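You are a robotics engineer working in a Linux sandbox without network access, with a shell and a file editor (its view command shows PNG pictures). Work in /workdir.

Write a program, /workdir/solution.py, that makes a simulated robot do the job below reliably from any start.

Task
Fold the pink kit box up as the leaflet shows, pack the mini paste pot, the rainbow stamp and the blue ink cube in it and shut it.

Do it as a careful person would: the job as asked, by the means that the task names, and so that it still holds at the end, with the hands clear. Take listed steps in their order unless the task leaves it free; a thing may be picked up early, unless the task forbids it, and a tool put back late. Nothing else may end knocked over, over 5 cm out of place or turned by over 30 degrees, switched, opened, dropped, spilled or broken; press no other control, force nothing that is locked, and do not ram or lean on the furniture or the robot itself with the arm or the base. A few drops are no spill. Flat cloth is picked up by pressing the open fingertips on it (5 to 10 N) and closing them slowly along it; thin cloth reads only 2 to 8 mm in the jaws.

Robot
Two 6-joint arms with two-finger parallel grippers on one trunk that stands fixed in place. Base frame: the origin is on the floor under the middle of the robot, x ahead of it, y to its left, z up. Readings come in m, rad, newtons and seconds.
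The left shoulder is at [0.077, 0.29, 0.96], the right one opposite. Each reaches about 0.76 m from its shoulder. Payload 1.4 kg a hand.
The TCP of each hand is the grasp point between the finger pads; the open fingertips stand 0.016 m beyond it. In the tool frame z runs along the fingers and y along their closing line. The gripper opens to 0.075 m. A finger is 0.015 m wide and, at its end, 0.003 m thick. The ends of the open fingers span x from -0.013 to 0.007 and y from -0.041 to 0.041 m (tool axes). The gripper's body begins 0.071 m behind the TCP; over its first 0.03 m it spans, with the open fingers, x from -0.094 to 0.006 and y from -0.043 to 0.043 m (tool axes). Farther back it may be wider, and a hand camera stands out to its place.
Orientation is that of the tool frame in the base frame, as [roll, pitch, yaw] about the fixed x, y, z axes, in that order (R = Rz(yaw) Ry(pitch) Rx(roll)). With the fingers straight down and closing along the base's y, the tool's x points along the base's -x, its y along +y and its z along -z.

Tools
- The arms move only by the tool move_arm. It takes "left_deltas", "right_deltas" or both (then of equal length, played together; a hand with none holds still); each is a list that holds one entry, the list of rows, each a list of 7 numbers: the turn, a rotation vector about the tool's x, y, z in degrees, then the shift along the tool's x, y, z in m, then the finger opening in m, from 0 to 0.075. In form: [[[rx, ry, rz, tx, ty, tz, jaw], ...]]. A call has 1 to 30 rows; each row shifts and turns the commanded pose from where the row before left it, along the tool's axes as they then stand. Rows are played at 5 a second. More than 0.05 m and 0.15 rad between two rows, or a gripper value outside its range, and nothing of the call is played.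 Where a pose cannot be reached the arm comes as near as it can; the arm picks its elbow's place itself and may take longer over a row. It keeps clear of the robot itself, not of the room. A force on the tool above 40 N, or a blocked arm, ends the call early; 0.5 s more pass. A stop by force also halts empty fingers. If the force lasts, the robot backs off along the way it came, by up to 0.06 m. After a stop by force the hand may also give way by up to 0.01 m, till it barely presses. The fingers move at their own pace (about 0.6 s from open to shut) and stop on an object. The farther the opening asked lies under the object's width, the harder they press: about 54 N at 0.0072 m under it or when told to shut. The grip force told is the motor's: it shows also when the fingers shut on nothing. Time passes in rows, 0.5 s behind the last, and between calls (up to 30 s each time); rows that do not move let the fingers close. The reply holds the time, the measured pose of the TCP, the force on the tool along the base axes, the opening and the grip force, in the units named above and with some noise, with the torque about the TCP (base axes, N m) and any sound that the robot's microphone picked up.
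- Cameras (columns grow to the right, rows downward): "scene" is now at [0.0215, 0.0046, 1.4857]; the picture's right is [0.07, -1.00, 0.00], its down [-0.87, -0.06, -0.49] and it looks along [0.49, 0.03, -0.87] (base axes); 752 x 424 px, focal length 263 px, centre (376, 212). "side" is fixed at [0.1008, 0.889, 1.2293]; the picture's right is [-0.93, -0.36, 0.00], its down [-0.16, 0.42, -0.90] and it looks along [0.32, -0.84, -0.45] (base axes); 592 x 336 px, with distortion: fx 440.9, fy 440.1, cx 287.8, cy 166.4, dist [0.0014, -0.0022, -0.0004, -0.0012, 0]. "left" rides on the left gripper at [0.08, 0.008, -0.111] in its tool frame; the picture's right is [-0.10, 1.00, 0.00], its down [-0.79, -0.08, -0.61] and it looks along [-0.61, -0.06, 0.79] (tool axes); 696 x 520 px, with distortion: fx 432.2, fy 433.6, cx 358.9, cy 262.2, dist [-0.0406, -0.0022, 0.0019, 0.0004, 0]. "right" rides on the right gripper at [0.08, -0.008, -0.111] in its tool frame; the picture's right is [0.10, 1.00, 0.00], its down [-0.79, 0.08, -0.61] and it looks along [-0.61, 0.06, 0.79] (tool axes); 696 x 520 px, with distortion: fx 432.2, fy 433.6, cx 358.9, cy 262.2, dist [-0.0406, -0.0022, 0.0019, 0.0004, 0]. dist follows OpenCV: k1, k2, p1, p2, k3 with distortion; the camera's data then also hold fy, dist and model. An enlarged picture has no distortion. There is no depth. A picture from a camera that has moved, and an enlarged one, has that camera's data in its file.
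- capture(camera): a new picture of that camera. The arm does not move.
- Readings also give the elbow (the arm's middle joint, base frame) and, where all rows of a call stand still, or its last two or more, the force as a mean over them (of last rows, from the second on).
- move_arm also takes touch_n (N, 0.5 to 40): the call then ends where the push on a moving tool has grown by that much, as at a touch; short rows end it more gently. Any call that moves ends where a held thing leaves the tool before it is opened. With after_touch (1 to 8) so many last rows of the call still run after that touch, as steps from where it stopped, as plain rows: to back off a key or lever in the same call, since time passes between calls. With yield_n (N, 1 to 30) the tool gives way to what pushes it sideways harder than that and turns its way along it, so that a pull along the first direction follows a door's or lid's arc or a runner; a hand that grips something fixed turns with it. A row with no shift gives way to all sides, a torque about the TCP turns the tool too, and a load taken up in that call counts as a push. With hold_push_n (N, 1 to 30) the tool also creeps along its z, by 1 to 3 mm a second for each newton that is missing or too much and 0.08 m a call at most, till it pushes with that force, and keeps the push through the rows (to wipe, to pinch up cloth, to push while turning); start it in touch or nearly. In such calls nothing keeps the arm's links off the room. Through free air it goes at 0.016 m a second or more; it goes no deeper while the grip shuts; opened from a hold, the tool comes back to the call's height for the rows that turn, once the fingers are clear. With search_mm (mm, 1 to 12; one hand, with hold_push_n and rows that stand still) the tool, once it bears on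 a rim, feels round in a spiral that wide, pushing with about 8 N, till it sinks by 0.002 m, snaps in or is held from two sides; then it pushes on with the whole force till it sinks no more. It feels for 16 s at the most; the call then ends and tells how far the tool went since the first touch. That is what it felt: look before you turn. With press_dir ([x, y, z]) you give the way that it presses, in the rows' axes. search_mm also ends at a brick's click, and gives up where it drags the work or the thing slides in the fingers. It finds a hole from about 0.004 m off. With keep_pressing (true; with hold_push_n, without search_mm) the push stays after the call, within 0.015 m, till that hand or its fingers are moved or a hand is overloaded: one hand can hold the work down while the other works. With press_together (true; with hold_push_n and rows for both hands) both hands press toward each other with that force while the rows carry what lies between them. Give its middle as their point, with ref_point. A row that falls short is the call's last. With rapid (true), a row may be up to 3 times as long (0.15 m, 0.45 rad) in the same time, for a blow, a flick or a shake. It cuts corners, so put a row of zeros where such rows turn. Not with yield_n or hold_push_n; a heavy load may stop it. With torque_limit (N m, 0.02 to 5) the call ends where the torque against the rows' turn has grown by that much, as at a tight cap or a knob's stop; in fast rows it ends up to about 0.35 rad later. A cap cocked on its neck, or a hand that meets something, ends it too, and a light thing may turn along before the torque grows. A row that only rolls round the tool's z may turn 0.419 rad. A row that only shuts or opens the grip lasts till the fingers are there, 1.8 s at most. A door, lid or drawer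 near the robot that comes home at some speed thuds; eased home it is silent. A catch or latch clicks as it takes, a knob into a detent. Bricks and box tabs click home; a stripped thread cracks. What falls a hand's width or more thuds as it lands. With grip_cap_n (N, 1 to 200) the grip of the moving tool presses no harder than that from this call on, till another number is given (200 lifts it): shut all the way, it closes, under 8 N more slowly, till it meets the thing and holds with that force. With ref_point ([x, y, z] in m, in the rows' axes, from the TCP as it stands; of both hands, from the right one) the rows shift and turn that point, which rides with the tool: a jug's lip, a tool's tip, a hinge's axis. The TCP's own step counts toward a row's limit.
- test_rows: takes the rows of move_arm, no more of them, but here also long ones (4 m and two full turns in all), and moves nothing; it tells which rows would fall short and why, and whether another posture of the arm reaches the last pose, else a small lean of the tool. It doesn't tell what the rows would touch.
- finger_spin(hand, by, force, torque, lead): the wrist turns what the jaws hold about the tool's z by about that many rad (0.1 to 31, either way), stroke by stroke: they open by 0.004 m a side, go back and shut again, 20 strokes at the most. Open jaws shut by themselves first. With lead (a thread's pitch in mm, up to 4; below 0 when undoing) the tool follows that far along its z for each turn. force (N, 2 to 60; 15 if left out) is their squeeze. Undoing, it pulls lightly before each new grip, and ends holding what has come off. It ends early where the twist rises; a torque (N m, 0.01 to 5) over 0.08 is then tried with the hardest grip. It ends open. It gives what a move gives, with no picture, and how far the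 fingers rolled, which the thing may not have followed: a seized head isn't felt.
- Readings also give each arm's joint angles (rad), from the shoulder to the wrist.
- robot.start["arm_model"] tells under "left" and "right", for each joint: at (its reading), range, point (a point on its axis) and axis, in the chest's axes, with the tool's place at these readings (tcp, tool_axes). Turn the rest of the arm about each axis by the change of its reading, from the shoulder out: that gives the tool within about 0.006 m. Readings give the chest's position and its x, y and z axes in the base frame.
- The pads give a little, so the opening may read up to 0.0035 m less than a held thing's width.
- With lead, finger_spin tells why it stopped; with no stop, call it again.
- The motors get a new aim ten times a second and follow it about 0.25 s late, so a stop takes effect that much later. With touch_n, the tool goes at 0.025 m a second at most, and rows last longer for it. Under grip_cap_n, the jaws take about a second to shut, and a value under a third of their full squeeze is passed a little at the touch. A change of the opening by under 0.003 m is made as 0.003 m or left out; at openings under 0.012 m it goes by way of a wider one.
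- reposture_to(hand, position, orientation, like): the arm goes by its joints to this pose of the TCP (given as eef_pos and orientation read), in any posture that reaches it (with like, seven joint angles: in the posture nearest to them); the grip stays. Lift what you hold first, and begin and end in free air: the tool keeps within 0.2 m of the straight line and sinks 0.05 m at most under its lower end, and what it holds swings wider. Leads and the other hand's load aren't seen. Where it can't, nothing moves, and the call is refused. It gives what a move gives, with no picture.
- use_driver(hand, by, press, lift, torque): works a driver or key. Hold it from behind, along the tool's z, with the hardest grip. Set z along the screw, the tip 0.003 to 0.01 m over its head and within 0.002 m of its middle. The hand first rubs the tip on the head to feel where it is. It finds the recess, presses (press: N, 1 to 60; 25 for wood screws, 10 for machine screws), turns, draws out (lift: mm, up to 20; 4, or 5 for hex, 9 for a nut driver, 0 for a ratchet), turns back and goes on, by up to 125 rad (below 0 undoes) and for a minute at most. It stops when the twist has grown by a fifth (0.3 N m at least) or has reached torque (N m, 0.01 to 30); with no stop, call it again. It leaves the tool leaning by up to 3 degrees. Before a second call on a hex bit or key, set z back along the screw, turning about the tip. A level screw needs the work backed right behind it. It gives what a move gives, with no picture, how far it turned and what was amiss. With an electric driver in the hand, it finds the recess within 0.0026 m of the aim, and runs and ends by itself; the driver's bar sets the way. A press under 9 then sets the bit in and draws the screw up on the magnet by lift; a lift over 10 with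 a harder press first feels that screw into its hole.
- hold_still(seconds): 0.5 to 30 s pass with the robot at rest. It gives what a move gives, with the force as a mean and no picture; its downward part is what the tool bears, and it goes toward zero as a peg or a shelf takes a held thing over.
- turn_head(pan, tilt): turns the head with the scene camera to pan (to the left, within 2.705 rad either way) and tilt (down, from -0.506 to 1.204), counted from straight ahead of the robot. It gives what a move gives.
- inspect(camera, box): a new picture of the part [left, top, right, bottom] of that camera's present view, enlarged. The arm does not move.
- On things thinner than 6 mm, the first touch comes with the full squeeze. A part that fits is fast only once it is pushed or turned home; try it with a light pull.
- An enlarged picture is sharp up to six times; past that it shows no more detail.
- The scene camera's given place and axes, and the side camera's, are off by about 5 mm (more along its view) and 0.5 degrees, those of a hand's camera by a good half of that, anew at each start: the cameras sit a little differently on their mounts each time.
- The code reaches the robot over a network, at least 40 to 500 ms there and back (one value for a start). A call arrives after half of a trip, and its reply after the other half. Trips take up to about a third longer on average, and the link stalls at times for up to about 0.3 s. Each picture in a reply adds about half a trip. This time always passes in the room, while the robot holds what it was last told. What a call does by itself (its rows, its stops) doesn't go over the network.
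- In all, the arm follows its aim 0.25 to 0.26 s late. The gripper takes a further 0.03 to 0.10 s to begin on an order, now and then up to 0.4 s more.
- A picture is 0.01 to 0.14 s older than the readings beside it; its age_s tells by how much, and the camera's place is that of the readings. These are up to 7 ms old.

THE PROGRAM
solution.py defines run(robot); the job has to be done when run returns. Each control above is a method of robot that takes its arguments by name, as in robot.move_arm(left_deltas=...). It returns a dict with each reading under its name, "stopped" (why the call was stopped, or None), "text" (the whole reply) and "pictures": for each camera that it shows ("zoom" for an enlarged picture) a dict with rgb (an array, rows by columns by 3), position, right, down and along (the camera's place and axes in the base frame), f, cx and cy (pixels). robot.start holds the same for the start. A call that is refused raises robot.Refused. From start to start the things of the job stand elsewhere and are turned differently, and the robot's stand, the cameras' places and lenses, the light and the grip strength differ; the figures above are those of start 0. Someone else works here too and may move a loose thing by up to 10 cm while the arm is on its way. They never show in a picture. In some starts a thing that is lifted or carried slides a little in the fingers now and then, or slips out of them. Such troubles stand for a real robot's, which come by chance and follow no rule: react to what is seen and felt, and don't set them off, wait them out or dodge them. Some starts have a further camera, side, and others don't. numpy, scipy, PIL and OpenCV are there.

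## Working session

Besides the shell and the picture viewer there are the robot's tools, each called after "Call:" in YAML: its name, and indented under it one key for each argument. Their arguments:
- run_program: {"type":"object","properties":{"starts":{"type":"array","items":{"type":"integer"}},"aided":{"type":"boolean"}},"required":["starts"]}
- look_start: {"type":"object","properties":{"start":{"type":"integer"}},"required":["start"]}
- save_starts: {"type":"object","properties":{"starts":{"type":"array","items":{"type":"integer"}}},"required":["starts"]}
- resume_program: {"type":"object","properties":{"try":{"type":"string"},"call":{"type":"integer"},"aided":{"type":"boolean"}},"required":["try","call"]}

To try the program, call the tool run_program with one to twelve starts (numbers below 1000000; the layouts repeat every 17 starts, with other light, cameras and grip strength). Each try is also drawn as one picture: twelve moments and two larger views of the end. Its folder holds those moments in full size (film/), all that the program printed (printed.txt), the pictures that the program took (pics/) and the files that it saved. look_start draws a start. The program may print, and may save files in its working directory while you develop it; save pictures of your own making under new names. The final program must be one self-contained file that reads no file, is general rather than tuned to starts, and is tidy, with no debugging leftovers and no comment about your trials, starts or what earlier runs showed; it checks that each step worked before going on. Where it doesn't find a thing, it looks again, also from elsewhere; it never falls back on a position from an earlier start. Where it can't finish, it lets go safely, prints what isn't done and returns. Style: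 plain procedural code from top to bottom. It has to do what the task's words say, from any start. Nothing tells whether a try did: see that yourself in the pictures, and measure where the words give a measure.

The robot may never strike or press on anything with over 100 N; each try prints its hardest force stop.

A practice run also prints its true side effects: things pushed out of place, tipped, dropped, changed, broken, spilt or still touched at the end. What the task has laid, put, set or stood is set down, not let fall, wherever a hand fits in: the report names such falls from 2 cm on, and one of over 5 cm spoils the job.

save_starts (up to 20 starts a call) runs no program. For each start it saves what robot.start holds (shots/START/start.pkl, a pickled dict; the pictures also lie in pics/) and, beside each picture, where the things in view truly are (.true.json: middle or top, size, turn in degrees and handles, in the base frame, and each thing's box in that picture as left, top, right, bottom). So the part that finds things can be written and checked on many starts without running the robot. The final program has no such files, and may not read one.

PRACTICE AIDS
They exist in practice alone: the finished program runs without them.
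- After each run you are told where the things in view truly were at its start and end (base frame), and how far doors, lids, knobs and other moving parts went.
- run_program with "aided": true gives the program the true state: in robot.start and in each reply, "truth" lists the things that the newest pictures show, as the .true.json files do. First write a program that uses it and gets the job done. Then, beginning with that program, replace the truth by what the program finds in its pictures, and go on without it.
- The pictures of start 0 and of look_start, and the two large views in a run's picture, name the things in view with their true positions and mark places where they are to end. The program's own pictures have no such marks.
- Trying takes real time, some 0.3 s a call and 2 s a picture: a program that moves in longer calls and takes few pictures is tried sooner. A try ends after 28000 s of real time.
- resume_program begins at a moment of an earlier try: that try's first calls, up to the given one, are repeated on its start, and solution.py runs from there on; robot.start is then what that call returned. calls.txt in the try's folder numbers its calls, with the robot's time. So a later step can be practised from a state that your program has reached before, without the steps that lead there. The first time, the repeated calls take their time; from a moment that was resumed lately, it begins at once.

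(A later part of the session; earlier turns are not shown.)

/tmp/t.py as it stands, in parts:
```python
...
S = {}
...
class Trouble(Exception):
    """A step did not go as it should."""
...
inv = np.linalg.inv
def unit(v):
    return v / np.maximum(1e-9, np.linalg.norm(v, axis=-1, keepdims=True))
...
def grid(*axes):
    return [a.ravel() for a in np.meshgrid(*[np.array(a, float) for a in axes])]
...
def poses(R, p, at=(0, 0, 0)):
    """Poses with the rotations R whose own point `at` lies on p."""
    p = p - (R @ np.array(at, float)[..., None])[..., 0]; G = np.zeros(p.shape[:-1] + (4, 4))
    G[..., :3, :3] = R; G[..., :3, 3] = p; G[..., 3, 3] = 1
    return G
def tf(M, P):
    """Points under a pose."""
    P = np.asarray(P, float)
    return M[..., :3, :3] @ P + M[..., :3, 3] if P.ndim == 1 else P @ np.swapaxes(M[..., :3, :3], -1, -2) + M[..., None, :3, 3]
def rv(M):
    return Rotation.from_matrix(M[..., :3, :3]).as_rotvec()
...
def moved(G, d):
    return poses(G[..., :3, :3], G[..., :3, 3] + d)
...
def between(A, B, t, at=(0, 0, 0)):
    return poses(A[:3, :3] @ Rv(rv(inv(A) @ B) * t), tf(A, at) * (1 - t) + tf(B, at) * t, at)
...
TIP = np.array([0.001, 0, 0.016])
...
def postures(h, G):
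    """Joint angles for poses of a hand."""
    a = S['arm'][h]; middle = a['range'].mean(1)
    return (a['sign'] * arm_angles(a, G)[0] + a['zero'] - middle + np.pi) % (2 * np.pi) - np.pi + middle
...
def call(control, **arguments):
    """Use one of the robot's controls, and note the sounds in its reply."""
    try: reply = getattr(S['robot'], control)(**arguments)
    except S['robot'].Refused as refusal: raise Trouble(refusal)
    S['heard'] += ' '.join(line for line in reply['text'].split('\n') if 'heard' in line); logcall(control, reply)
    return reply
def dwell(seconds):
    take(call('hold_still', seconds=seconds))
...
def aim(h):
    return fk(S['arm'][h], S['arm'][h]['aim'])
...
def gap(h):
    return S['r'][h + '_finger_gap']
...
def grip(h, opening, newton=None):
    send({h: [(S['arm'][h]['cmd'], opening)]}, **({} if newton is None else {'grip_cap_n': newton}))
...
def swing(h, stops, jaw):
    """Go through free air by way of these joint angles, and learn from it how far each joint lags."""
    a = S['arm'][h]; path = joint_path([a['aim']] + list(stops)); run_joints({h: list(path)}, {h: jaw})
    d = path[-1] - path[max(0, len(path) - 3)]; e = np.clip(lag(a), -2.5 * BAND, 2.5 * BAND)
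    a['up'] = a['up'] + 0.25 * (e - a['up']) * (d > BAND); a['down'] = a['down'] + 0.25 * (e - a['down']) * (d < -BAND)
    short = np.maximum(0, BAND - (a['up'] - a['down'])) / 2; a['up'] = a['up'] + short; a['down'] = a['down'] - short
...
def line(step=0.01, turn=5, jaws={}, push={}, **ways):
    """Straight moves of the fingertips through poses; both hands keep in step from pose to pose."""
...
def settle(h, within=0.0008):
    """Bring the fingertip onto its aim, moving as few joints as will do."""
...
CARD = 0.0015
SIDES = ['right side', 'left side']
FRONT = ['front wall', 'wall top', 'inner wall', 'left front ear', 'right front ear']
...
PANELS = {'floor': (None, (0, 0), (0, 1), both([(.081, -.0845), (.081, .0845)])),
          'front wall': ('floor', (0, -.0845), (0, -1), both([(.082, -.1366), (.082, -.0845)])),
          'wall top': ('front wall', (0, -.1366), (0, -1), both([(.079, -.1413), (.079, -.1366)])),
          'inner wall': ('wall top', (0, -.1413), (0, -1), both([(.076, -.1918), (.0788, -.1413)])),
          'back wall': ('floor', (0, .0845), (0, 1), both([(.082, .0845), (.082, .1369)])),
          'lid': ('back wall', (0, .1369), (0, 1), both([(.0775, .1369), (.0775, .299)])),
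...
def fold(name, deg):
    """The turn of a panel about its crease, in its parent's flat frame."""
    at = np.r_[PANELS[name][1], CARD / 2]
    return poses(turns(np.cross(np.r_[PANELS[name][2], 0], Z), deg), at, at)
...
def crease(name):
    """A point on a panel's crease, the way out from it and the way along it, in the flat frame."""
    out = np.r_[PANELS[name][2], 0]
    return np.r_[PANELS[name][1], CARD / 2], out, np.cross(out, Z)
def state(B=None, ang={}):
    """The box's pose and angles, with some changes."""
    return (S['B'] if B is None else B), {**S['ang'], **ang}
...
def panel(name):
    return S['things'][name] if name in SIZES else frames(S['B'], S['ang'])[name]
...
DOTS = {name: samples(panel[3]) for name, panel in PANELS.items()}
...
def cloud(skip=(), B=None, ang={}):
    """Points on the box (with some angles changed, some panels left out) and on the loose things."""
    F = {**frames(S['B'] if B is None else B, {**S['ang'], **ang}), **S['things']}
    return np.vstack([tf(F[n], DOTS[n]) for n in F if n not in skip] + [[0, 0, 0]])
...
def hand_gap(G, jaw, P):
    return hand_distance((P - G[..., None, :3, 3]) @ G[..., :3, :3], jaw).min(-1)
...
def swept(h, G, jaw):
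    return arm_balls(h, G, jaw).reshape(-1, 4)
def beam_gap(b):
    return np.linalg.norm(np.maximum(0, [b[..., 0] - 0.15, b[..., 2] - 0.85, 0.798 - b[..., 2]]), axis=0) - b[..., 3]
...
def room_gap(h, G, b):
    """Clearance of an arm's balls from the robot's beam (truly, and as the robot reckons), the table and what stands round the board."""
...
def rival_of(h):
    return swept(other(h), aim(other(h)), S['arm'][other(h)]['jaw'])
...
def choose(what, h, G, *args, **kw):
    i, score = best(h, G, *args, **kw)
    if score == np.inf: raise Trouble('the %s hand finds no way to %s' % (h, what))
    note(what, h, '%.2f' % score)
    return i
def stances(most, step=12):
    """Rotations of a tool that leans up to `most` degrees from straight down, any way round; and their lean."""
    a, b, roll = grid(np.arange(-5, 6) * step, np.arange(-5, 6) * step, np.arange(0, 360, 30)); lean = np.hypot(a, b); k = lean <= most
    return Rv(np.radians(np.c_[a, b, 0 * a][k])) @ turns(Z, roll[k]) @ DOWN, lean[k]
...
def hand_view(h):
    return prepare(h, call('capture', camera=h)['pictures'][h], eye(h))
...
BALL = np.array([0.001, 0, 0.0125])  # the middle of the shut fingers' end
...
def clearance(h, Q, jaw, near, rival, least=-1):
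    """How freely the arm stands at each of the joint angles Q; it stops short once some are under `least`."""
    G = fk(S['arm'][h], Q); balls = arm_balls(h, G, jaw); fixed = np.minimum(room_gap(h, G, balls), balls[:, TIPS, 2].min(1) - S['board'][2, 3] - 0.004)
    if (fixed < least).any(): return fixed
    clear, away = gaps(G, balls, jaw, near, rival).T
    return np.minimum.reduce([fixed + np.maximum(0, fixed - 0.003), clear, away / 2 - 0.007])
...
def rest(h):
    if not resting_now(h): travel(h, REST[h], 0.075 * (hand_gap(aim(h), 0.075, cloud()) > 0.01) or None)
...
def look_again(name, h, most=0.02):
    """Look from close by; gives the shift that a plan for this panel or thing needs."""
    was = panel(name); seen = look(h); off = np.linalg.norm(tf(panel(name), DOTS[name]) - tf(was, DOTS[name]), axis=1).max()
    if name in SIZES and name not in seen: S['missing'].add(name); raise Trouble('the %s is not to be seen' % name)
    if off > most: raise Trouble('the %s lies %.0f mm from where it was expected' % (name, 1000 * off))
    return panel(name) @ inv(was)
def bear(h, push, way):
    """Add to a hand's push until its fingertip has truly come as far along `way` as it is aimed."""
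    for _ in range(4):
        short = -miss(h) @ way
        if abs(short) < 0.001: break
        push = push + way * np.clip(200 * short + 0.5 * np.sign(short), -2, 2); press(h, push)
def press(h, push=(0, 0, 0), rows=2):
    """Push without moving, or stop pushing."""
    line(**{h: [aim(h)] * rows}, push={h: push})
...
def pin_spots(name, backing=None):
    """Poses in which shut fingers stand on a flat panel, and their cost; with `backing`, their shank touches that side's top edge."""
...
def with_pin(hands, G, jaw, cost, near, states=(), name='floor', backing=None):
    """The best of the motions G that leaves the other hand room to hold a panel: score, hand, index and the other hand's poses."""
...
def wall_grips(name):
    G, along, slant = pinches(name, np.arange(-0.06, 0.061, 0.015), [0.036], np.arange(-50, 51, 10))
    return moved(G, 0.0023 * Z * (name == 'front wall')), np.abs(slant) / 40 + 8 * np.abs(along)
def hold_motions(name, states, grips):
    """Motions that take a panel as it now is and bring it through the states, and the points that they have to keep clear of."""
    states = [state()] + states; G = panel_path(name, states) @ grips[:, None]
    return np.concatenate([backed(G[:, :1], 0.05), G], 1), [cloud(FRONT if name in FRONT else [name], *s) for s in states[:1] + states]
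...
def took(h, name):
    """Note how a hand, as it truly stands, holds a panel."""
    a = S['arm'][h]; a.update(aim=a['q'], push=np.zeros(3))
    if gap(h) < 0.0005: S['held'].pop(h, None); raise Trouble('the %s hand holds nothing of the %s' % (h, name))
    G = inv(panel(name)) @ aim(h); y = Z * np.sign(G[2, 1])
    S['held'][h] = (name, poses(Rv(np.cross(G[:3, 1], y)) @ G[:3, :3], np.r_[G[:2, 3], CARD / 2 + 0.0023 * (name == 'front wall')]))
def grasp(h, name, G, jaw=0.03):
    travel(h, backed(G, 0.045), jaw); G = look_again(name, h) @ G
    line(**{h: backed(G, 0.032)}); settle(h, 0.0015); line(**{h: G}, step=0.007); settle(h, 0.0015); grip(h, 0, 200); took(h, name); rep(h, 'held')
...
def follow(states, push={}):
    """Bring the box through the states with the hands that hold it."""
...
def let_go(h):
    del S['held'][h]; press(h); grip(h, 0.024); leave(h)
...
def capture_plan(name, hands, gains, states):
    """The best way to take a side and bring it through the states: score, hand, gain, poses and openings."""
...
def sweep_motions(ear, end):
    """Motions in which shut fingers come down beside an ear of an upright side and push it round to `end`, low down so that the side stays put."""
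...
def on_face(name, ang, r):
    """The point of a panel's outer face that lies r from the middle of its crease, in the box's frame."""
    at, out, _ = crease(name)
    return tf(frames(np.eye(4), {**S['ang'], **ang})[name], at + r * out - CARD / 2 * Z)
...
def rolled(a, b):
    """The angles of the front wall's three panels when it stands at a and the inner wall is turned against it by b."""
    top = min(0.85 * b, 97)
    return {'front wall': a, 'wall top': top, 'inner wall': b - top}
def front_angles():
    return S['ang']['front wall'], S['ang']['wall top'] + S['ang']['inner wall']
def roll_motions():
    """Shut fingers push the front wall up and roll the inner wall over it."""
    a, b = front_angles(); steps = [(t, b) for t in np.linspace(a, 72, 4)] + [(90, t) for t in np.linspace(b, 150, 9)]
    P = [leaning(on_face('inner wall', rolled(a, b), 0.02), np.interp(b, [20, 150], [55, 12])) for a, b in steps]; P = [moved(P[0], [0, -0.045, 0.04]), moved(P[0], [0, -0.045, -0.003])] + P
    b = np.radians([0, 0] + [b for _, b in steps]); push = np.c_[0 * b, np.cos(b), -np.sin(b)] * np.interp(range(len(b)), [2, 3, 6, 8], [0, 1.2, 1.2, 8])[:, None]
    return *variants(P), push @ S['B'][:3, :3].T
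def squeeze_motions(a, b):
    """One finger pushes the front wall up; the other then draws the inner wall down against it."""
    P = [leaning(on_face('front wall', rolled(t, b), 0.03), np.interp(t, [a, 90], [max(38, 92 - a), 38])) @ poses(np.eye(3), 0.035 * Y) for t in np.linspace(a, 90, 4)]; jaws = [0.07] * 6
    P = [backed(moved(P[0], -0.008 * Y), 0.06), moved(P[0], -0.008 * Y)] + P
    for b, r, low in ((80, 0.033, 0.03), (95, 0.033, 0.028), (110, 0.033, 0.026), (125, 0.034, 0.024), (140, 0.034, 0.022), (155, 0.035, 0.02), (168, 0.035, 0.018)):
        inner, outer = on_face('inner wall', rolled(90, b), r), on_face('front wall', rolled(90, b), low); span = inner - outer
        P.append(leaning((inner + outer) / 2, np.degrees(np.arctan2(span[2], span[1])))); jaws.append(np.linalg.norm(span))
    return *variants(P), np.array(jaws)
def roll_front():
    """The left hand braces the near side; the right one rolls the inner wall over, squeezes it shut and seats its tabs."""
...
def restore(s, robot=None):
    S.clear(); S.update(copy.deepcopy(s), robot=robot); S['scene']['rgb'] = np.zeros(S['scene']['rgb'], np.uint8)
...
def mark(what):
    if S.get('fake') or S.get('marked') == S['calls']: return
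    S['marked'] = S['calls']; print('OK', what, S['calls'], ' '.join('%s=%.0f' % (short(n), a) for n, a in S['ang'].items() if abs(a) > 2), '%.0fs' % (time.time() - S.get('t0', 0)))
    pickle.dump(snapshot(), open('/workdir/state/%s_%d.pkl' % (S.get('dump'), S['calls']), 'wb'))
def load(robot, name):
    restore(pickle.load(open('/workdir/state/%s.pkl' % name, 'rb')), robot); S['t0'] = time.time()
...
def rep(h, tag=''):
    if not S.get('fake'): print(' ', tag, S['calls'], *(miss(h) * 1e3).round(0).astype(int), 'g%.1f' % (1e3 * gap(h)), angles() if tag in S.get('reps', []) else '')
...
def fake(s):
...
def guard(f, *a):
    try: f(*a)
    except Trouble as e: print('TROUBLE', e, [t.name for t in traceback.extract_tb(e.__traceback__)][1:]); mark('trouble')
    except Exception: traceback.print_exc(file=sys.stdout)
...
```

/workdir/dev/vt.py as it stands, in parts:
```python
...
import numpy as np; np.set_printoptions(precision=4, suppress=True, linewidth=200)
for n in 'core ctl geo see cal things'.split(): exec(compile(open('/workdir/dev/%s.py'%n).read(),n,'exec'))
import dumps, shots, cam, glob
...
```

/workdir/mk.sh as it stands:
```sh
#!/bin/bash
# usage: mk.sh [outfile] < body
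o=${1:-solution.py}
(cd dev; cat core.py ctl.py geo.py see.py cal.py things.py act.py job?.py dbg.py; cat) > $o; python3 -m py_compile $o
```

```bash
cd /workdir && cat > /tmp/ed.py <<'P'
def ed(f, *pairs):
    p='/workdir/dev/'+f+'.py'; s=open(p).read()
    for a,b in zip(pairs[::2],pairs[1::2]):
        if isinstance(a,tuple):
            i=s.index(a[0]); j=s.index(a[1],i+1) if a[1] else len(s); s=s[:i]+b+s[j:]
        else:
            assert s.count(a)==1,(f,a,s.count(a)); s=s.replace(a,b)
    open(p,'w').write(s)
P
cp /tmp/ed.py dev/ed.py; python3 - <<'P'
import sys; sys.path.insert(0,'/workdir/dev')
from ed import ed
ed('ctl',"""        reply = call('move_arm', **deltas, **options); why""","""        try: reply = call('move_arm', **deltas, **options)
        except Trouble:
            for h in rows: S['arm'][h]['aim'] = S['arm'][h]['q']
            raise
        why""")
ed('geo',"def room_gap(h, G, b):","def room_gap(h, G, b, shy=0):","beam_gap(b + off) - 0.015)","beam_gap(b + off) - 0.015 - shy)")
ed('act',"def clearance(h, Q, jaw, near, rival, least=-1):","def clearance(h, Q, jaw, near, rival, shy=0, least=-1):","room_gap(h, G, balls), balls","room_gap(h, G, balls, shy), balls",
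('def travel','    nodes = '),'''def free_way(h, G, *around):
    """Joint angles that lead through free air to the pose G, by way of other postures where something stands between."""
    a = S['arm'][h]
''',
"""    if jaw < a['jaw'] - 0.003: grip(h, jaw)
    swing(h, [nodes[i] for i in way[1:]], jaw)
""","""    return [nodes[i] for i in way[1:]]
def travel(h, G, jaw=None):
    \"\"\"Swing to the pose G; if the robot finds the way too near its body, take a wider one.\"\"\"
    a = S['arm'][h]; jaw = a['jaw'] if jaw is None else jaw; around = max(jaw, gap(h) * (jaw == a['jaw'])), cloud(), rival_of(h)
    for shy in (0, 0.012, 0.025):
        way = free_way(h, G, *around, shy)
        if jaw < a['jaw'] - 0.003: grip(h, jaw)
        try: return swing(h, way, jaw)
        except Trouble as trouble:
            if 'body' not in str(trouble) or shy > 0.02: raise
""")
ed('see',"pose = [0.04, 0.04, 0.05, 0.006, 0.006, 0.004] if S['held'] else [0, 0, 0.05, 0.006, 0.006, 0]\n    if not S['held']:",
"handled = S['held'] or any(a['push'].any() for a in S['arm'].values())\n    pose = [0.04, 0.04, 0.05, 0.006, 0.006, 0.004] if handled else [0, 0, 0.05, 0.006, 0.006, 0]\n    if not handled:")
ed('job1',"S['held']['right'] = None; ","","del S['held']['right']; ","","took(h, wall); S['loose'].add(name)","took(h, wall); S['loose'].update([name, name.replace('side', 'lid wing')])")
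ed('dbg',"tot = lambda A, n: A[n] + A.get('wall top', 90) * (n == 'inner wall')","tot = lambda A, n: A[n] + A.get('wall top', S['ang']['wall top']) * (n == 'inner wall')")
ed('job5',"""                travel(h, G, 0.075); v = hand_view(h);""","""                try: travel(h, G, 0.075)
                except Trouble: continue
                v = hand_view(h);""")
P
cat > /tmp/b.txt <<'E'
fake('e2_160'); print(S['B'][:2,3], np.degrees(rv(S['B'])[2]), S['ang']['right side'], {n:M[:2,3] for n,M in S['things'].items()})
name='right side'
for end in (140,125,110,95,80):
  for gains in (range(0,31,6),range(36,60,6)):
    t=time.time(); r=capture_plan(name, H, gains, [state(ang={name: a}) for a in (min(end,90), (min(90,end) + end) / 2, end)]); print(end, r[:3], round(time.time()-t,1))
E
./mk.sh /tmp/t.py < /tmp/b.txt; OMP_NUM_THREADS=1 python3 /tmp/t.py; grep -n "prefold\|raised\|down" data/log_e[256].txt
```

```text
[0.3806 0.0326] 24.755227647399852 26.390333269673906 {'blue ink cube': array([ 0.5965, -0.0564]), 'mini paste pot': array([0.5855, 0.06  ]), 'rainbow stamp': array([ 0.5026, -0.2196])}
140 (inf,) 0.0
140 (np.float64(4.073761975158701), 'left', 36) 0.0
125 (inf,) 0.0
125 (np.float64(4.073761975158701), 'left', 36) 0.0
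110 (inf,) 0.0
110 (np.float64(4.073761975158701), 'left', 36) 0.0
95 (inf,) 0.0
95 (np.float64(4.073761975158701), 'left', 36) 0.0
80 (inf,) 0.0
80 (np.float64(4.073761975158701), 'left', 36) 0.0
data/log_e2.txt:39:  down 80 -1 0 -1 g34.5  B 0/0
data/log_e2.txt:54:prefold right side right left side 2.556 68
data/log_e2.txt:56:  raised 143 -19 -10 -10 g1.2 
data/log_e2.txt:57:  down 149 2 1 1 g1.2 bw=4 ls=74 rs=28 B 2/1
data/log_e5.txt:34:  down 75 0 0 7 g34.5  B 0/0
data/log_e5.txt:49:prefold right side right left side 2.863 60
data/log_e5.txt:51:  raised 138 -16 -8 -10 g1.2 
data/log_e5.txt:52:  down 144 0 1 0 g1.2 ls=75 rs=24 B 1/0
data/log_e6.txt:34:  down 77 0 0 -3 g34.5  B 0/0
data/log_e6.txt:49:prefold right side right left side 3.377 60
data/log_e6.txt:51:  raised 142 -12 -7 -10 g1.0 
data/log_e6.txt:52:  down 148 0 -1 0 g1.0 ls=75 rs=27 B 2/0
```

```bash
cd /workdir && python3 - <<'P'
import sys; sys.path.insert(0,'/workdir/dev')
from ed import ed
ed('job1',"capture_plan(name, H, range(0, 31, 6),","capture_plan(name, H, range(0, 49, 6),")
ed('job3',('def roll_front','def raise_front'),'''def roll_front():
    """The left hand braces the near side; the right one rolls the inner wall over, squeezes it shut and seats its tabs."""
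    h = 'right'; wall = 'left side'; a, b = front_angles(); fresh = b < 70; Q, cost, jaws = squeeze_motions(*((50, 85) if fresh else (min(a, 88), b))); rival = []
    if fresh:
        G, price, push = roll_motions(); some = [0, 1, 2, 6, 9, 12, 14]; G = G[choose('roll the inner wall', h, G[:, some], 0, price, [cloud()] + [cloud(FRONT)] * 6, 0.002, [])]
        cost = cost + np.abs(postures(h, Q[:, -1]) - postures(h, G[-1]))[:, 5]; rival = [swept(h, G[some], 0)]
    i = choose('squeeze the front wall', h, Q, jaws, cost, cloud(FRONT), 0.002, []); rival = np.vstack(rival + [swept(h, Q[i, ::2], jaws[::2])])
    grips, cost = wall_grips(wall); P, near = hold_motions(wall, [state(ang={wall: 89.5})], grips)
    j = choose('brace', 'left', P, 0.012, cost + 30 * np.maximum(0, 0.03 - grips[:, 1, 3]), near, 0.002, rival)
    rest(h); was = S['B']; grasp('left', wall, P[j, 1]); follow([state()], {'left': -12 * Z}); S['loose'].update(FRONT)
    if fresh: roll(h, inv(was) @ G, push @ was[:3, :3])
    else: brace()
    squeeze(h, i); seat(h); let_go('left')
def brace():
    follow([state(ang={'left side': 89.5})], {'left': -12 * Z}); rep('left', 'braced')
def roll(h, G, push):
    """Roll the inner wall over by the motion G, with these pushes (both in the box's frame)."""
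    travel(h, S['B'] @ G[0], 0); look_again('floor', h, 0.008); G, push = S['B'] @ G, push @ S['B'][:3, :3].T
    line(right=G[1]); settle(h, 0.002); line(right=list(G[2:6]), step=1, push={h: push[2:6]}); rep(h, 'up'); brace()
    for k in range(6, len(G), 3): line(right=list(G[k:k + 3]), step=1, turn=20, push={h: push[k:k + 3]})
    bear(h, push[-1], unit(push[-1])); rep(h, 'borne'); dwell(2)
    line(right=list(G[-2:-6:-1]), step=1, turn=20, push={h: push[-2:-6:-1] * [[0.6], [0.4], [0.2], [0]]}); line(right=moved(G[-5], 0.05 * Z), step=0.015); rep(h, 'off')
    S['ang'].update(rolled(50, 85))
def squeeze(h, i):
    """Straddle the rolled front wall, push it upright and draw the inner wall down against it."""
    plan = lambda: squeeze_motions(min(S['ang']['front wall'], 88)); Q, _, jaws = plan(); travel(h, Q[i, 0], jaws[0]); look_again('floor', h, 0.008)
    if front_angles()[1] < 60: raise Trouble('the inner wall has not rolled over')
    Q = plan()[0][i]; line(right=Q[1]); settle(h, 0.002); rep(h, 'at'); inward = S['B'][:3, 1]
    line(right=list(Q[2:6]), step=1, turn=20, push={h: np.outer([0, 2, 3, 4], inward)}); rep(h, 'up')
    for k in range(6, len(Q)): line(right=Q[k], step=0.006, jaws={h: jaws[k]}, push={h: 3 * inward - np.interp(k, [6, 9, 12], [1, 4, 1]) * Z})
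    rep(h, 'squeezed'); S['ang'].update(dict.fromkeys(FRONT + SIDES, 90)); mark('squeezed')
def seat(h):
    """Squeeze the doubled wall shut and draw its inner half down with a light grip; if the tabs do not click, press on its top."""
    S['heard'] = ''; grip(h, 0, 200); dwell(1); rep(h, 'shut'); took(h, 'front wall'); press(h)
    grip(h, 0, 12); dwell(1); press(h, -12 * Z, 3); A = aim(h); press(h, -22 * Z, 3); dwell(1); rep(h, 'down')
    press(h, rows=3); grip(h, 0.02, 200); rep(h, 'open'); del S['held'][h]
    top = poses(A[:3, :3], tf(A, TIP) + (S['B'][2, 3] + 0.054 - tf(A, TIP)[2]) * Z + 0.001 * S['B'][:3, 1], TIP); line(right=moved(top, 0.012 * Z), step=0.015)
    for force in (18, 28):
        if 'click' in S['heard']: break
        grip(h, 0); settle(h, 0.001); line(right=top, step=0.004); press(h, -force * Z, 4); dwell(1); rep(h, 'pressed'); press(h, rows=3); line(right=moved(top, 0.012 * Z))
    line(right=moved(top, 0.04 * Z), step=0.015); S['locked'] = 'click' in S['heard']
''',"def squeeze_motions(a, b):","def squeeze_motions(a):","squeeze_motions(*((50, 85) if fresh else (min(a, 88), b)))","squeeze_motions(50 if fresh else min(a, 88))",
"on_face('front wall', rolled(t, b), 0.03)","on_face('front wall', rolled(t, 0), 0.03)")
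ed('job5',"lambda: ang('front wall') > 86 and front_angles()[1] > 172, raise_front","lambda: S['locked'], raise_front")
ed('ctl',"loose=set(), heard='')","loose=set(), heard='', locked=False)")
ed('dbg',"restore(pickle.load(open('/workdir/state/%s.pkl' % name, 'rb')), robot); S['t0'] = time.time()","restore(pickle.load(open('/workdir/state/%s.pkl' % name, 'rb')), robot); S['t0'] = time.time(); S.setdefault('locked', False)\ndef resume(robot, name, tag, **kw):\n    load(robot, name); s = name.split('_')[0].lstrip('abcdefghijklmnopqrstuvwxyz'); S.update(dump=tag + s, **kw); sys.stdout = open('/workdir/data/log_%s%s.txt' % (tag, s), 'w', buffering=1)",
"    settle = dwell = check_grip = lambda *a, **k: None","    settle = check_grip = lambda *a, **k: None; dwell = lambda s: S.update(heard='click')")
P
./mk.sh /tmp/t.py < dev/all.txt; (OMP_NUM_THREADS=1 python3 /tmp/t.py '[0,1,2,3,4,5,6,7,8]' & OMP_NUM_THREADS=1 python3 /tmp/t.py '[9,10,11,12,13,14,15,16]' > /tmp/o2; wait; cat /tmp/o2)
./mk.sh <<'E'
def run(robot):
    resume(robot, 'e5_200', 'f', reps=['end','borne', 'squeezed', 'shut', 'down', 'open', 'pressed', 'off']); guard(do_job)
E
```

```text
-- 0 ++++++++++++++++++++++12s 2784
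-- 1 ++++++++++++++++++++++11s 2604
-- 2 ++++++++++++++++++++++12s 2840
-- 3 ++++++++++++++++++++++12s 2901
-- 4 ++++++++++++++++++++++11s 2839
-- 5 ++++++++++++++++++++++13s 2716
-- 6 ++++++++++++++++++++++12s 2832
-- 7 ++++++++++++++++++++++11s 2627
-- 8 ++++++++++++++++++++++12s 2698
-- 9 ++++++++++++++++++++++11s 2580
-- 10 ++++++++++++++++++++++13s 2917
-- 11 ++++++++++++++++++++++12s 2700
-- 12 ++++++++++++++++++++++10s 2622
-- 13 ++++++++++++++++++++++11s 2982
-- 14 ++++++++++++++++++++++11s 2914
-- 15 ++++++++++++++++++++++13s 2613
-- 16 ++++++++++++++++++++++12s 2818
```

Call:
resume_program:
  try: "055_start5"
  call: 200
  aided: true

```text
start 5: the program ran to its end; ended at 764 s after 152 calls; force stops 0; side effects: none; picture: runs/056_start5/film.png
truly, at the start (base frame, m): pink kit box middle [0.432, 0.108, 0.739], turned 0.0 degrees; mini paste pot middle [0.266, -0.178, 0.749], turned -130.0 degrees; pink kit box inside top [0.432, 0.11, 0.74], turned 0.0 degrees; rainbow stamp middle [0.534, -0.234, 0.749], turned 17.0 degrees; blue ink cube middle [0.327, -0.089, 0.748], turned 0.0 degrees; pink kit box left side middle [0.325, 0.108, 0.739], turned to -0.0 degrees (shut 90.0, open 0.0); pink kit box left back ear middle [0.324, 0.218, 0.739], turned to 0.0 degrees (shut 90.0, open 0.0); pink kit box left front ear middle [0.325, -0.004, 0.739], turned to -0.0 degrees (shut 90.0, open 0.0); black project board middle [0.437, 0.12, 0.734], turned -90.0 degrees; pink kit box back wall middle [0.431, 0.219, 0.739], turned to -0.0 degrees (shut 90.0, open 0.0); pink kit box front wall middle [0.432, -0.002, 0.739], turned to -0.0 degrees (shut 90.0, open 0.0); pink kit box inner wall middle [0.432, -0.059, 0.739], turned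 to -0.0 degrees (shut 90.0, open 0.0); pink kit box left lid wing middle [0.332, 0.329, 0.739], turned to 0.0 degrees (shut 90.0, open 0.0); pink kit box wall top middle [0.432, -0.031, 0.739], turned to -0.0 degrees (shut 90.0, open 0.0); pink kit box right side middle [0.539, 0.109, 0.739], turned to -0.0 degrees (shut 90.0, open 0.0); pink kit box lid middle [0.431, 0.326, 0.739], turned to 0.0 degrees (shut 90.0, open 0.0)
truly, at the end (base frame, m): pink kit box middle [0.393, 0.063, 0.739], turned 32.0 degrees; mini paste pot middle [0.266, -0.178, 0.749], turned -130.0 degrees; pink kit box inside top [0.392, 0.064, 0.74], turned 32.0 degrees; rainbow stamp middle [0.534, -0.234, 0.749], turned 17.0 degrees; blue ink cube middle [0.301, -0.261, 0.748], turned 90.0 degrees; pink kit box lid flap middle [0.222, 0.334, 0.739], turned to 0.0 degrees (shut 90.0, open 0.0); pink kit box right lid wing middle [0.357, 0.302, 0.741], turned to 3.8 degrees (shut 90.0, open 0.0); pink kit box lid middle [0.277, 0.247, 0.74], turned to -1.6 degrees (shut 90.0, open 0.0); pink kit box left front ear middle [0.384, -0.075, 0.765], turned to 5.0 degrees (shut 90.0, open 0.0); pink kit box left lid wing middle [0.192, 0.197, 0.74], turned to -0.0 degrees (shut 90.0, open 0.0); pink kit box inner wall middle [0.482, -0.078, 0.74], turned to 1.3 degrees (shut 90.0, open 0.0); red ribbon reel middle [0.55, -0.37, 0.739], turned -90.0 degrees; pink kit box wall top middle [0.468, -0.055, 0.739], turned to -0.1 degrees (shut 90.0, open 0.0); pink kit box left side middle [0.323, 0.018, 0.765], turned to 84.9 degrees (shut 90.0, open 0.0); pink kit box right back ear middle [0.398, 0.167, 0.77], turned to 83.4 degrees (shut 90.0, open 0.0); pink kit box back wall middle [0.334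, 0.156, 0.74], turned to 1.3 degrees (shut 90.0, open 0.0)
truly, parts that move: pink kit box left side turns from 90 (shut) to 0 (open) degrees: -0 at the start, -0 to 143.4 on the way, 84.9 at the end; pink kit box left back ear turns from 90 (shut) to 0 (open) degrees: 0 at the start, -22.4 to 0 on the way, -9.5 at the end; pink kit box left front ear turns from 90 (shut) to 0 (open) degrees: -0 at the start, -6.4 to 7.8 on the way, 5 at the end; pink kit box back wall turns from 90 (shut) to 0 (open) degrees: -0 at the start, -0 to 15.7 on the way, 1.3 at the end; pink kit box front wall turns from 90 (shut) to 0 (open) degrees: -0 at the start, -2.6 to 0.5 on the way, 0 at the end; pink kit box inner wall turns from 90 (shut) to 0 (open) degrees: -0 at the start, -0 to 1.4 on the way, 1.3 at the end; pink kit box left lid wing turns from 90 (shut) to 0 (open) degrees: 0 at the start, 0 to 0 on the way, -0 at the end; pink kit box wall top turns from 90 (shut) to 0 (open) degrees: -0 at the start, -0.1 to 1.3 on the way, -0.1 at the end
```

```bash
cd /workdir; cut -c1-200 data/log_f5.txt
```

```text
== fold the right front ear
sweep right front ear right 3.339 1.055
LOOK 207 r  B 1/0.0>0/0.0 
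  end 213 17 7 9 g0.0 ls=80 rs=114 rfe=5 rbe=-4 B 2/1
  borne 218 10 2 5 g0.0 ls=80 rs=119 rbe=-11 B 3/2
LOOK 230 lr  B 4/2.7>1/0.0 rlw 0>0(4) 
== fold the right front ear
sweep right front ear right 2.73 0.753
LOOK 237 r  B 1/0.0>0/0.0 
  end 243 5 4 3 g0.0 ls=80 rs=76 rfe=151 B 0/0
  borne 248 1 0 -1 g0.0 ls=80 rs=76 rfe=145 B 0/0
LOOK 260 lr  B 1/0.0>1/0.0 rlw 0>0(4) 
OK fold the right front ear 260 ls=83 rs=78 rfe=86 93s
== fold the right back ear
sweep right back ear left 3.405 1.079
LOOK 267 l  B 1/0.0>0/0.0 rs 78>82(76) rlw 0>0(4) 
  end 274 8 -3 4 g0.0 ls=80 rs=77 rfe=84 rbe=158 B 0/0
  borne 279 1 -1 0 g0.0 ls=80 rs=77 rfe=84 rbe=147 B 0/0
LOOK 291 lr  B 0/0.0>1/0.0 rlw 0>0(4) 
OK fold the right back ear 291 ls=83 rs=79 rfe=86 rbe=84 136s
== fold the left front ear
sweep left front ear right 3.04 0.822
LOOK 298 r  B 1/0.0>0/0.0 
  end 304 -22 -18 -5 g0.0 fw=-2 ls=114 lfe=8 lbe=-22 rs=77 rfe=84 rbe=84 B 3/2
  borne 309 -8 -15 -6 g0.0 ls=114 lfe=7 lbe=-18 rs=77 rfe=84 rbe=84 B 8/4
LOOK 321 lr  B 12/6.3>0/0.0 rlw 0>0(4) 
== fold the left front ear
sweep left front ear right 2.947 0.77
LOOK 327 r  B 1/0.0>0/0.0 lbe -0>-0(-9) BAD
  end 335 -20 -16 -5 g0.0 ls=114 lfe=5 lbe=-22 rfe=84 rbe=83 B 2/1
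  borne 340 -13 -15 -5 g0.0 ls=114 lfe=4 lbe=-20 rfe=84 rbe=83 B 4/2
LOOK 352 lr  B 9/4.6>0/0.0 rlw 0>0(4) 
TROUBLE fold the left front ear ['do_job', 'ensure']
OK trouble 352 ls=88 lfe=5 lbe=-9 rs=79 rfe=85 rbe=84 239s
```

```bash
cd /workdir && python3 - <<'P'
import sys; sys.path.insert(0,'/workdir/dev')
from ed import ed
ed('act',('def pin_spots','def pin_plan'),'''def pin_spots(name, backing=None):
    """Poses in which shut fingers stand on a flat panel, and their cost; with `backing`, their shank touches that side's top edge."""
    R, lean = stances(49); at, out, along = crease(name); G = poses(R, at + (CARD / 2 + 0.003) * Z, BALL); steps = np.arange(-2, 3) * 0.025
    s, r, k = grid(np.arange(-4, 5) * 0.016, [0], range(len(R))) if backing else grid(steps, steps if name == 'floor' else [0.02, 0.028], range(len(R))); k = k.astype(int)
    if backing:
        side = tf(fold(backing, min(86, S['ang'][backing] + 3)), DOTS[backing]); _, out, along = crease(backing)
        for _ in range(9): G = moved(G, hand_gap(G, 0, side)[:, None] * out)
    G = moved(G[k], s[:, None] * along + r[:, None] * out); cost = lean[k] / 40 + 6 * np.hypot(s, r)
    if backing: cost[hand_gap(G, 0, side[(side[:, 2] > 0.048) & (np.abs(side[:, 1]) < 0.072)]) > 0.0015] = np.inf
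    return panel(name) @ G, cost
''')
P
cat > /tmp/b.txt <<'E'
for st in ('e5_200','e6_213'):
    fake(st); print(S['B'][:2,3], np.degrees(rv(S['B'])[2]))
    for ear in ('right front ear', 'right back ear', 'left front ear', 'left back ear'):
        t=time.time()
        G, cost, push, states = sweep_motions(ear, 145); some = [0, 1, 5, 8, 11]; near = [cloud()] * 2 + [cloud([ear], *states[j - 2]) for j in some[2:]]
        score, h, i, P = with_pin(H, G[:, some], 0, cost, near, states[-1:], backing=PANELS[ear][0])
        if P is None: print(ear,'none'); continue
        A=inv(S['B'])@G[i,2]; Q=inv(S['B'])@P[1]
        print(ear,h,round(score,2),round(cost[i],2),'z',A[:3,2].round(2),'x',A[:3,0].round(2),'pin',tf(Q,TIP).round(3),Q[:3,2].round(2),Q[:3,0].round(2),round(time.time()-t,1))
        S['ang'][ear]=80
E
./mk.sh /tmp/t.py < /tmp/b.txt; OMP_NUM_THREADS=1 python3 /tmp/t.py
```

```text
[0.3825 0.0462] 24.486225088944234
right front ear right 3.82 1.05 z [ 0.24  0.19 -0.95] x [-0.12  0.98  0.17] pin [0.058 0.062 0.002] [ 0.   -0.59 -0.81] [-0.5   0.7  -0.51] 1.1
right back ear left 3.08 1.27 z [ 0.31 -0.29 -0.9 ] x [-0.8  -0.59 -0.09] pin [ 0.05  -0.047  0.001] [ 0.21  0.21 -0.96] [-0.98  0.02 -0.21] 0.6
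left front ear right 3.76 0.76 z [-0.07  0.18 -0.98] x [-0.09  0.98  0.19] pin [-0.05   0.046  0.002] [-0.19 -0.58 -0.79] [ 0.82  0.35 -0.46] 1.8
left back ear left 4.97 1.43 z [-0.06 -0.13 -0.99] x [-0.81 -0.57  0.12] pin [-0.067 -0.031  0.001] [ 0.2   0.4  -0.89] [-0.98  0.04 -0.2 ] 1.2
[0.4164 0.0463] 23.868799005411958
right front ear right 4.16 1.25 z [ 0.36  0.14 -0.92] x [-0.13  0.99  0.1 ] pin [0.057 0.062 0.002] [-0.   -0.59 -0.81] [-0.5   0.7  -0.51] 0.9
right back ear left 3.41 1.26 z [ 0.32 -0.29 -0.9 ] x [-0.79 -0.6  -0.09] pin [ 0.062 -0.047  0.001] [ 0.4   0.2  -0.89] [-0.91  0.04 -0.4 ] 0.5
left front ear right 3.79 0.78 z [-0.07  0.18 -0.98] x [-0.1   0.98  0.19] pin [-0.05   0.046  0.002] [-0.19 -0.58 -0.79] [ 0.82  0.35 -0.46] 2.3
left back ear left 4.41 1.42 z [-0.06 -0.13 -0.99] x [-0.8  -0.58  0.12] pin [-0.067 -0.031  0.001] [ 0.2   0.4  -0.89] [-0.98  0.04 -0.2 ] 1.7
```

```bash
cd /workdir && ./mk.sh <<'E'
def run(robot):
    resume(robot, 'e5_200', 'f', reps=['end', 'squeezed', 'shut', 'down', 'open', 'pressed', 'off']); guard(do_job)
E
```

```text
(no output)
```

Call:
resume_program:
  try: "055_start5"
  call: 200
  aided: true

```text
start 5: the program ran to its end; ended at 1301 s after 468 calls; force stops 0; side effects: none; picture: runs/057_start5/film.png
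truly, at the start (base frame, m): pink kit box middle [0.432, 0.108, 0.739], turned 0.0 degrees; mini paste pot middle [0.266, -0.178, 0.749], turned -130.0 degrees; pink kit box inside top [0.432, 0.11, 0.74], turned 0.0 degrees; rainbow stamp middle [0.534, -0.234, 0.749], turned 17.0 degrees; blue ink cube middle [0.327, -0.089, 0.748], turned 0.0 degrees; pink kit box left side middle [0.325, 0.108, 0.739], turned to -0.0 degrees (shut 90.0, open 0.0); pink kit box left back ear middle [0.324, 0.218, 0.739], turned to 0.0 degrees (shut 90.0, open 0.0); pink kit box left front ear middle [0.325, -0.004, 0.739], turned to -0.0 degrees (shut 90.0, open 0.0); black project board middle [0.437, 0.12, 0.734], turned -90.0 degrees; pink kit box back wall middle [0.431, 0.219, 0.739], turned to -0.0 degrees (shut 90.0, open 0.0); pink kit box front wall middle [0.432, -0.002, 0.739], turned to -0.0 degrees (shut 90.0, open 0.0); pink kit box inner wall middle [0.432, -0.059, 0.739], turned to -0.0 degrees (shut 90.0, open 0.0); pink kit box left lid wing middle [0.332, 0.329, 0.739], turned to 0.0 degrees (shut 90.0, open 0.0); pink kit box wall top middle [0.432, -0.031, 0.739], turned to -0.0 degrees (shut 90.0, open 0.0); pink kit box right side middle [0.539, 0.109, 0.739], turned to -0.0 degrees (shut 90.0, open 0.0); pink kit box lid middle [0.431, 0.326, 0.739], turned to 0.0 degrees (shut 90.0, open 0.0)
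truly, at the end (base frame, m): pink kit box middle [0.382, 0.032, 0.739], turned 5.0 degrees; mini paste pot middle [0.354, 0.004, 0.754], turned -35.0 degrees; pink kit box inside top [0.382, 0.033, 0.74], turned 5.0 degrees; rainbow stamp middle [0.415, 0.007, 0.751], turned 5.0 degrees; blue ink cube middle [0.348, 0.065, 0.75], turned 80.0 degrees; pink kit box wall top middle [0.39, -0.05, 0.791], turned to 84.8 degrees (shut 90.0, open 0.0); pink kit box left front ear middle [0.339, -0.055, 0.764], turned to 89.6 degrees (shut 90.0, open 0.0); pink kit box front wall middle [0.39, -0.052, 0.765], turned to 89.5 degrees (shut 90.0, open 0.0); pink kit box inner wall middle [0.39, -0.047, 0.766], turned to 94.4 degrees (shut 90.0, open 0.0); pink kit box lid flap middle [0.39, -0.044, 0.763], turned to 86.2 degrees (shut 90.0, open 0.0); pink kit box right front ear middle [0.442, -0.045, 0.765], turned to 89.6 degrees (shut 90.0, open 0.0); red ribbon reel middle [0.55, -0.37, 0.739], turned -90.0 degrees; pink kit box left side middle [0.302, 0.024, 0.765], turned to 91.3 degrees (shut 90.0, open 0.0); pink kit box left lid wing middle [0.306, 0.027, 0.767], turned to 92.3 degrees (shut 90.0, open 0.0); pink kit box lid middle [0.382, 0.037, 0.788], turned to 93.8 degrees (shut 90.0, open 0.0); pink kit box left back ear middle [0.322, 0.108, 0.764], turned to 91.6 degrees (shut 90.0, open 0.0)
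truly, parts that move: pink kit box left side turns from 90 (shut) to 0 (open) degrees: -0 at the start, -0 to 91.5 on the way, 91.3 at the end; pink kit box left back ear turns from 90 (shut) to 0 (open) degrees: 0 at the start, -1.2 to 172 on the way, 91.6 at the end; pink kit box left front ear turns from 90 (shut) to 0 (open) degrees: -0 at the start, -1.2 to 158 on the way, 89.6 at the end; pink kit box back wall turns from 90 (shut) to 0 (open) degrees: -0 at the start, -2.8 to 90.6 on the way, 90.6 at the end; pink kit box front wall turns from 90 (shut) to 0 (open) degrees: -0 at the start, -0 to 90.8 on the way, 89.5 at the end; pink kit box inner wall turns from 90 (shut) to 0 (open) degrees: -0 at the start, -0 to 106.2 on the way, 94.4 at the end; pink kit box left lid wing turns from 90 (shut) to 0 (open) degrees: 0 at the start, -1 to 161.1 on the way, 92.3 at the end; pink kit box wall top turns from 90 (shut) to 0 (open) degrees: -0 at the start, -0 to 95 on the way, 84.8 at the end
```

```bash
cd /workdir; cut -c1-200 data/log_f5.txt
```

```text
== fold the right front ear
sweep right front ear right 3.822 1.055
LOOK 206 r  B 1/0.0>0/0.0 rlw 0>0(4) 
  end 211 4 4 2 g0.0 ls=80 rs=64 rfe=150 B 0/0
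  borne 216 -1 -1 -3 g0.0 
LOOK 226 lr  B 0/0.0>0/0.0 rlw 0>0(4) 
OK fold the right front ear 226 ls=83 rs=72 rfe=85 42s
== fold the right back ear
sweep right back ear left 3.221 1.109
LOOK 233 l  B 1/0.0>1/0.0 rlw 0>0(4) 
  end 239 6 -3 2 g0.0 ls=80 rs=68 rfe=84 rbe=155 B 1/0
  borne 244 0 -1 -1 g0.0 
LOOK 255 lr  B 0/0.1>1/0.0 rlw 0>0(4) 
OK fold the right back ear 255 ls=83 rs=73 rfe=85 rbe=86 86s
== fold the left front ear
sweep left front ear right 3.757 0.759
LOOK 261 r  B 1/0.0>0/0.0 
  end 270 -8 -2 -5 g0.0 ls=82 lfe=158 rs=71 rfe=84 rbe=86 B 0/0
  borne 275 0 2 -3 g0.0 
LOOK 285 lr  B 1/0.0>1/0.0 rlw 0>0(4) 
OK fold the left front ear 285 ls=84 lfe=85 rs=73 rfe=85 rbe=86 133s
== fold the left back ear
sweep left back ear left 4.302 1.648
LOOK 292 l  B 0/0.1>0/0.1 rfe 85>88(84) 
  end 299 0 -5 2 g0.0 ls=80 lfe=84 lbe=151 rs=71 rfe=84 rbe=86 B 0/0
  borne 303 6 -3 -1 g0.0 
LOOK 314 lr  B 0/0.0>1/0.0 rlw 0>0(4) 
OK fold the left back ear 314 ls=83 lfe=85 lbe=85 rs=73 rfe=85 rbe=86 177s
== roll the front wall
hold left side right 0.24
LOOK 318 r  B 1/0.0>0/0.0 rbe 86>90(86) 
  held 325 0 0 0 g1.2 
  raised 326 0 0 0 g1.2 
  down 328 0 0 0 g1.2 fw=23 ls=83 lfe=83 lbe=85 rs=71 rfe=83 rbe=86 B 1/0
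LOOK 336 lr  B 1/0.1>0/0.0 rlw 0>0(4) 
roll the inner wall right 0.67
squeeze the front wall right 0.34
brace left 1.30
LOOK 340 l  B 0/0.0>0/0.1 fw 24>15(23) ls 85>86(83) BAD
  held 348 0 0 0 g1.2 
LOOK 353 r H B 0/0.5>1/0.2 
  up 360 -2 -1 -7 g0.0 
  braced 361 -2 1 -1 g1.2 
  borne 368 -6 -5 -3 g0.0 
  off 371 0 -1 -5 g0.0 fw=50 wt=54 iw=36 ls=90 lfe=87 lbe=85 rs=86 rfe=84 rbe=86 B 1/0
LOOK 375 r H B 1/0.1>2/0.3 lfe 85>92(87) rs 73>89(86) rfe 83>90(84) 
  at 376 0 -1 -1 g69.9 
  up 377 -2 0 -6 g69.9 
  squeezed 384 -3 2 1 g15.7 fw=90 wt=90 iw=76 ls=90 lfe=90 lbe=85 rs=89 rfe=90 rbe=86 B 2/1
OK squeezed 385 fw=90 wt=90 iw=90 ls=90 lfe=90 lbe=85 rs=90 rfe=90 rbe=86 309s
  shut 387 -1 -2 2 g6.4 fw=90 wt=74 iw=106 ls=90 lfe=90 lbe=85 rs=89 rfe=90 rbe=86 B 2/1
HEARD 394 heard: click, click
  down 394 -1 -2 -17 g6.4 fw=90 wt=87 iw=93 ls=90 lfe=90 lbe=85 rs=89 rfe=90 rbe=86 B 2/1
  open 397 -2 -3 -11 g20.3 fw=90 wt=86 iw=93 ls=92 lfe=90 lbe=85 rs=89 rfe=90 rbe=86 B 5/2
LOOK 408 lr  B 2/0.6>0/0.0 iw 180>150(179) lfe 90>84(90) rlw 0>0(4) BAD
OK roll the front wall 408 fw=90 wt=86 iw=93 ls=94 lfe=84 lbe=85 rs=91 rfe=87 rbe=86 361s
== refold the right back ear
hold front wall right 0.001
LOOK 412 r  B 0/0.0>0/0.0 lbe 85>94(85) BAD
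  held 419 0 0 0 g5.8 
sweep right back ear left 1.377 1.14
LOOK 424 l H B 1/0.0>3/0.5 
  end 429 5 -5 4 g0.0 fw=90 wt=87 iw=94 ls=91 lfe=90 lbe=85 rs=89 rfe=90 rbe=172 B 3/1
  borne 433 0 -5 -1 g0.0 
LOOK 441 lr H B 3/0.5>1/0.3 
OK refold the right back ear 441 fw=90 wt=90 iw=90 ls=90 lfe=90 lbe=85 rs=90 rfe=90 rbe=99 425s
== refold the left back ear
sweep left back ear left 0.538 0.4
LOOK 447 l H B 1/0.3>2/0.3 
  end 452 -3 -2 -2 g0.0 fw=90 wt=87 iw=94 ls=91 lfe=90 lbe=172 rs=89 rfe=90 rbe=98 B 2/0
  borne 457 -2 1 -4 g0.0 
LOOK 466 lr H B 6/0.3>5/0.2 [0, 0, -5][0, 0, 0] BAD
OK refold the left back ear 466 fw=90 wt=90 iw=90 ls=90 lfe=90 lbe=98 rs=90 rfe=90 rbe=98 497s
== fold the right lid wing
LOOK 469 l H B 2/1.0>1/0.6 
  shown 469 1 -2 -1 g5.8 
LOOK 473 l H B 2/1.4>2/0.7 l -4>-5(-2) rlw 0>0(4) 
  held 483 0 0 0 g0.9 
  turned 486 2 -1 1 g1.2 
LOOK 494 lr H B 2/0.0>2/0.4 flap -0>-0(-9) BAD
OK fold the right lid wing 494 fw=90 wt=90 iw=90 bw=24 l=6 flap=-9 ls=90 lfe=90 lbe=100 rs=90 rfe=90 rbe=100 rlw=93 589s
== fold the left lid wing
LOOK 497 l H B 5/0.6>2/0.2 
  shown 497 4 0 -2 g5.8 
LOOK 501 l H B 2/0.7>2/0.7 cube 9 BAD
  held 507 0 0 0 g1.2 
  turned 509 -2 1 -3 g1.2 
LOOK 517 lr H B 1/0.2>4/0.3 
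OK fold the left lid wing 517 fw=90 wt=90 iw=90 bw=27 l=4 flap=-9 ls=90 lfe=90 lbe=101 llw=95 rs=90 rfe=90 rbe=100 rlw=94 675s
== fold the flap
LOOK 520 l H B 3/0.4>2/0.4 
  shown 520 2 -1 -3 g5.8 
LOOK 525 l H B 2/0.4>2/0.4 
  held 530 0 0 0 g1.2 
  turned 532 2 -4 -1 g1.2 
LOOK 544 lr  B 1/0.4>1/0.1 llw 95>95(92) 
OK fold the flap 544 fw=90 wt=90 iw=90 bw=20 l=10 flap=63 ls=90 lfe=90 lbe=99 llw=95 rs=90 rfe=90 rbe=98 rlw=94 751s
== pack the mini paste pot
move mini paste pot right 0.672 0.0 [ 0.35 -0.  ]
LOOK 548 r  B 1/0.1>0/0.0 flap 63>64(61) 
  grip 555 1 -2 0 g44.7 
  down 559 1 2 6 g44.4 fw=90 wt=85 iw=94 bw=19 ls=91 lfe=90 lbe=99 rs=89 rfe=90 rbe=98 B 0/0
LOOK 566 lr  B 0/0.0>1/0.1 llw 95>95(92) 
OK pack the mini paste pot 566 fw=90 wt=90 iw=90 bw=20 l=10 flap=63 ls=90 lfe=90 lbe=97 llw=95 rs=90 rfe=90 rbe=100 rlw=92 776s
== pack the rainbow stamp
move rainbow stamp right 0.977 6.0 [0.42 0.01]
LOOK 570 r  B 0/0.1>0/0.0 
  grip 576 2 2 0 g34.8 
  down 580 0 0 2 g34.8 fw=90 wt=85 iw=94 bw=19 ls=91 lfe=90 lbe=99 rs=89 rfe=90 rbe=98 B 0/0
LOOK 587 lr  B 0/0.0>1/0.1 
OK pack the rainbow stamp 587 fw=90 wt=90 iw=90 bw=19 l=10 flap=63 ls=90 lfe=90 lbe=96 llw=95 rs=90 rfe=90 rbe=98 rlw=94 798s
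== pack the blue ink cube
move blue ink cube right 0.935 0.0 [0.34 0.06]
LOOK 591 r  B 1/0.0>2/0.1 l 10>15(11) 
  grip 597 0 0 -1 g34.8 
  down 603 0 2 3 g34.8 fw=90 wt=85 iw=94 bw=19 ls=91 lfe=90 lbe=99 rs=89 rfe=90 rbe=98 B 0/0
LOOK 610 lr  B 0/0.0>1/0.1 
OK pack the blue ink cube 610 fw=90 wt=90 iw=90 bw=20 l=10 flap=64 ls=90 lfe=90 lbe=97 llw=95 rs=90 rfe=90 rbe=98 rlw=92 823s
== shut the lid
shut the lid left 2.00
hold the tray right 0.00
LOOK 614 r  B 1/0.0>0/0.0 
  held 623 0 0 0 g5.8 
LOOK 628 l H B 1/0.0>9/1.0 [-1, 1, -9][1, 0, 0] stamp 4 BAD
  rise 631 2 -2 0 g0.0 
  fall 636 -2 -1 -5 g0.0 
  fall 637 -3 0 -5 g0.0 
  fall 638 -2 0 -4 g0.0 
LOOK 640 r  B 0/0.1>2/0.8 llw 95>99(92) stamp 4? 
tuck the flap in right 1.09
LOOK 644 r  B 2/0.8>2/0.5 llw 99>74(92) stamp 4? BAD
  flap 647 1 -1 1 g0.0 
  flap 648 1 0 0 g0.0 
  flap 649 0 5 0 g0.0 
  end 650 2 4 1 g0.0 fw=90 wt=85 iw=94 l=76 flap=106 ls=91 lfe=90 llw=92 rs=89 rfe=90 rlw=93 B 2/0
  in 655 -7 10 -19 g0.0 
  pressed 658 -5 6 -7 g0.0 fw=90 wt=85 iw=94 l=92 flap=89 ls=91 lfe=90 llw=92 rs=90 rfe=90 rlw=93 B 2/1
LOOK 668 lr  B 2/0.5>1/0.1 lbe 79>85(92) llw 92>116(92) BAD
OK shut the lid 668 fw=90 wt=90 iw=90 bw=86 l=94 flap=88 ls=90 lfe=90 lbe=85 llw=92 rs=90 rfe=90 rbe=85 rlw=95 921s
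```

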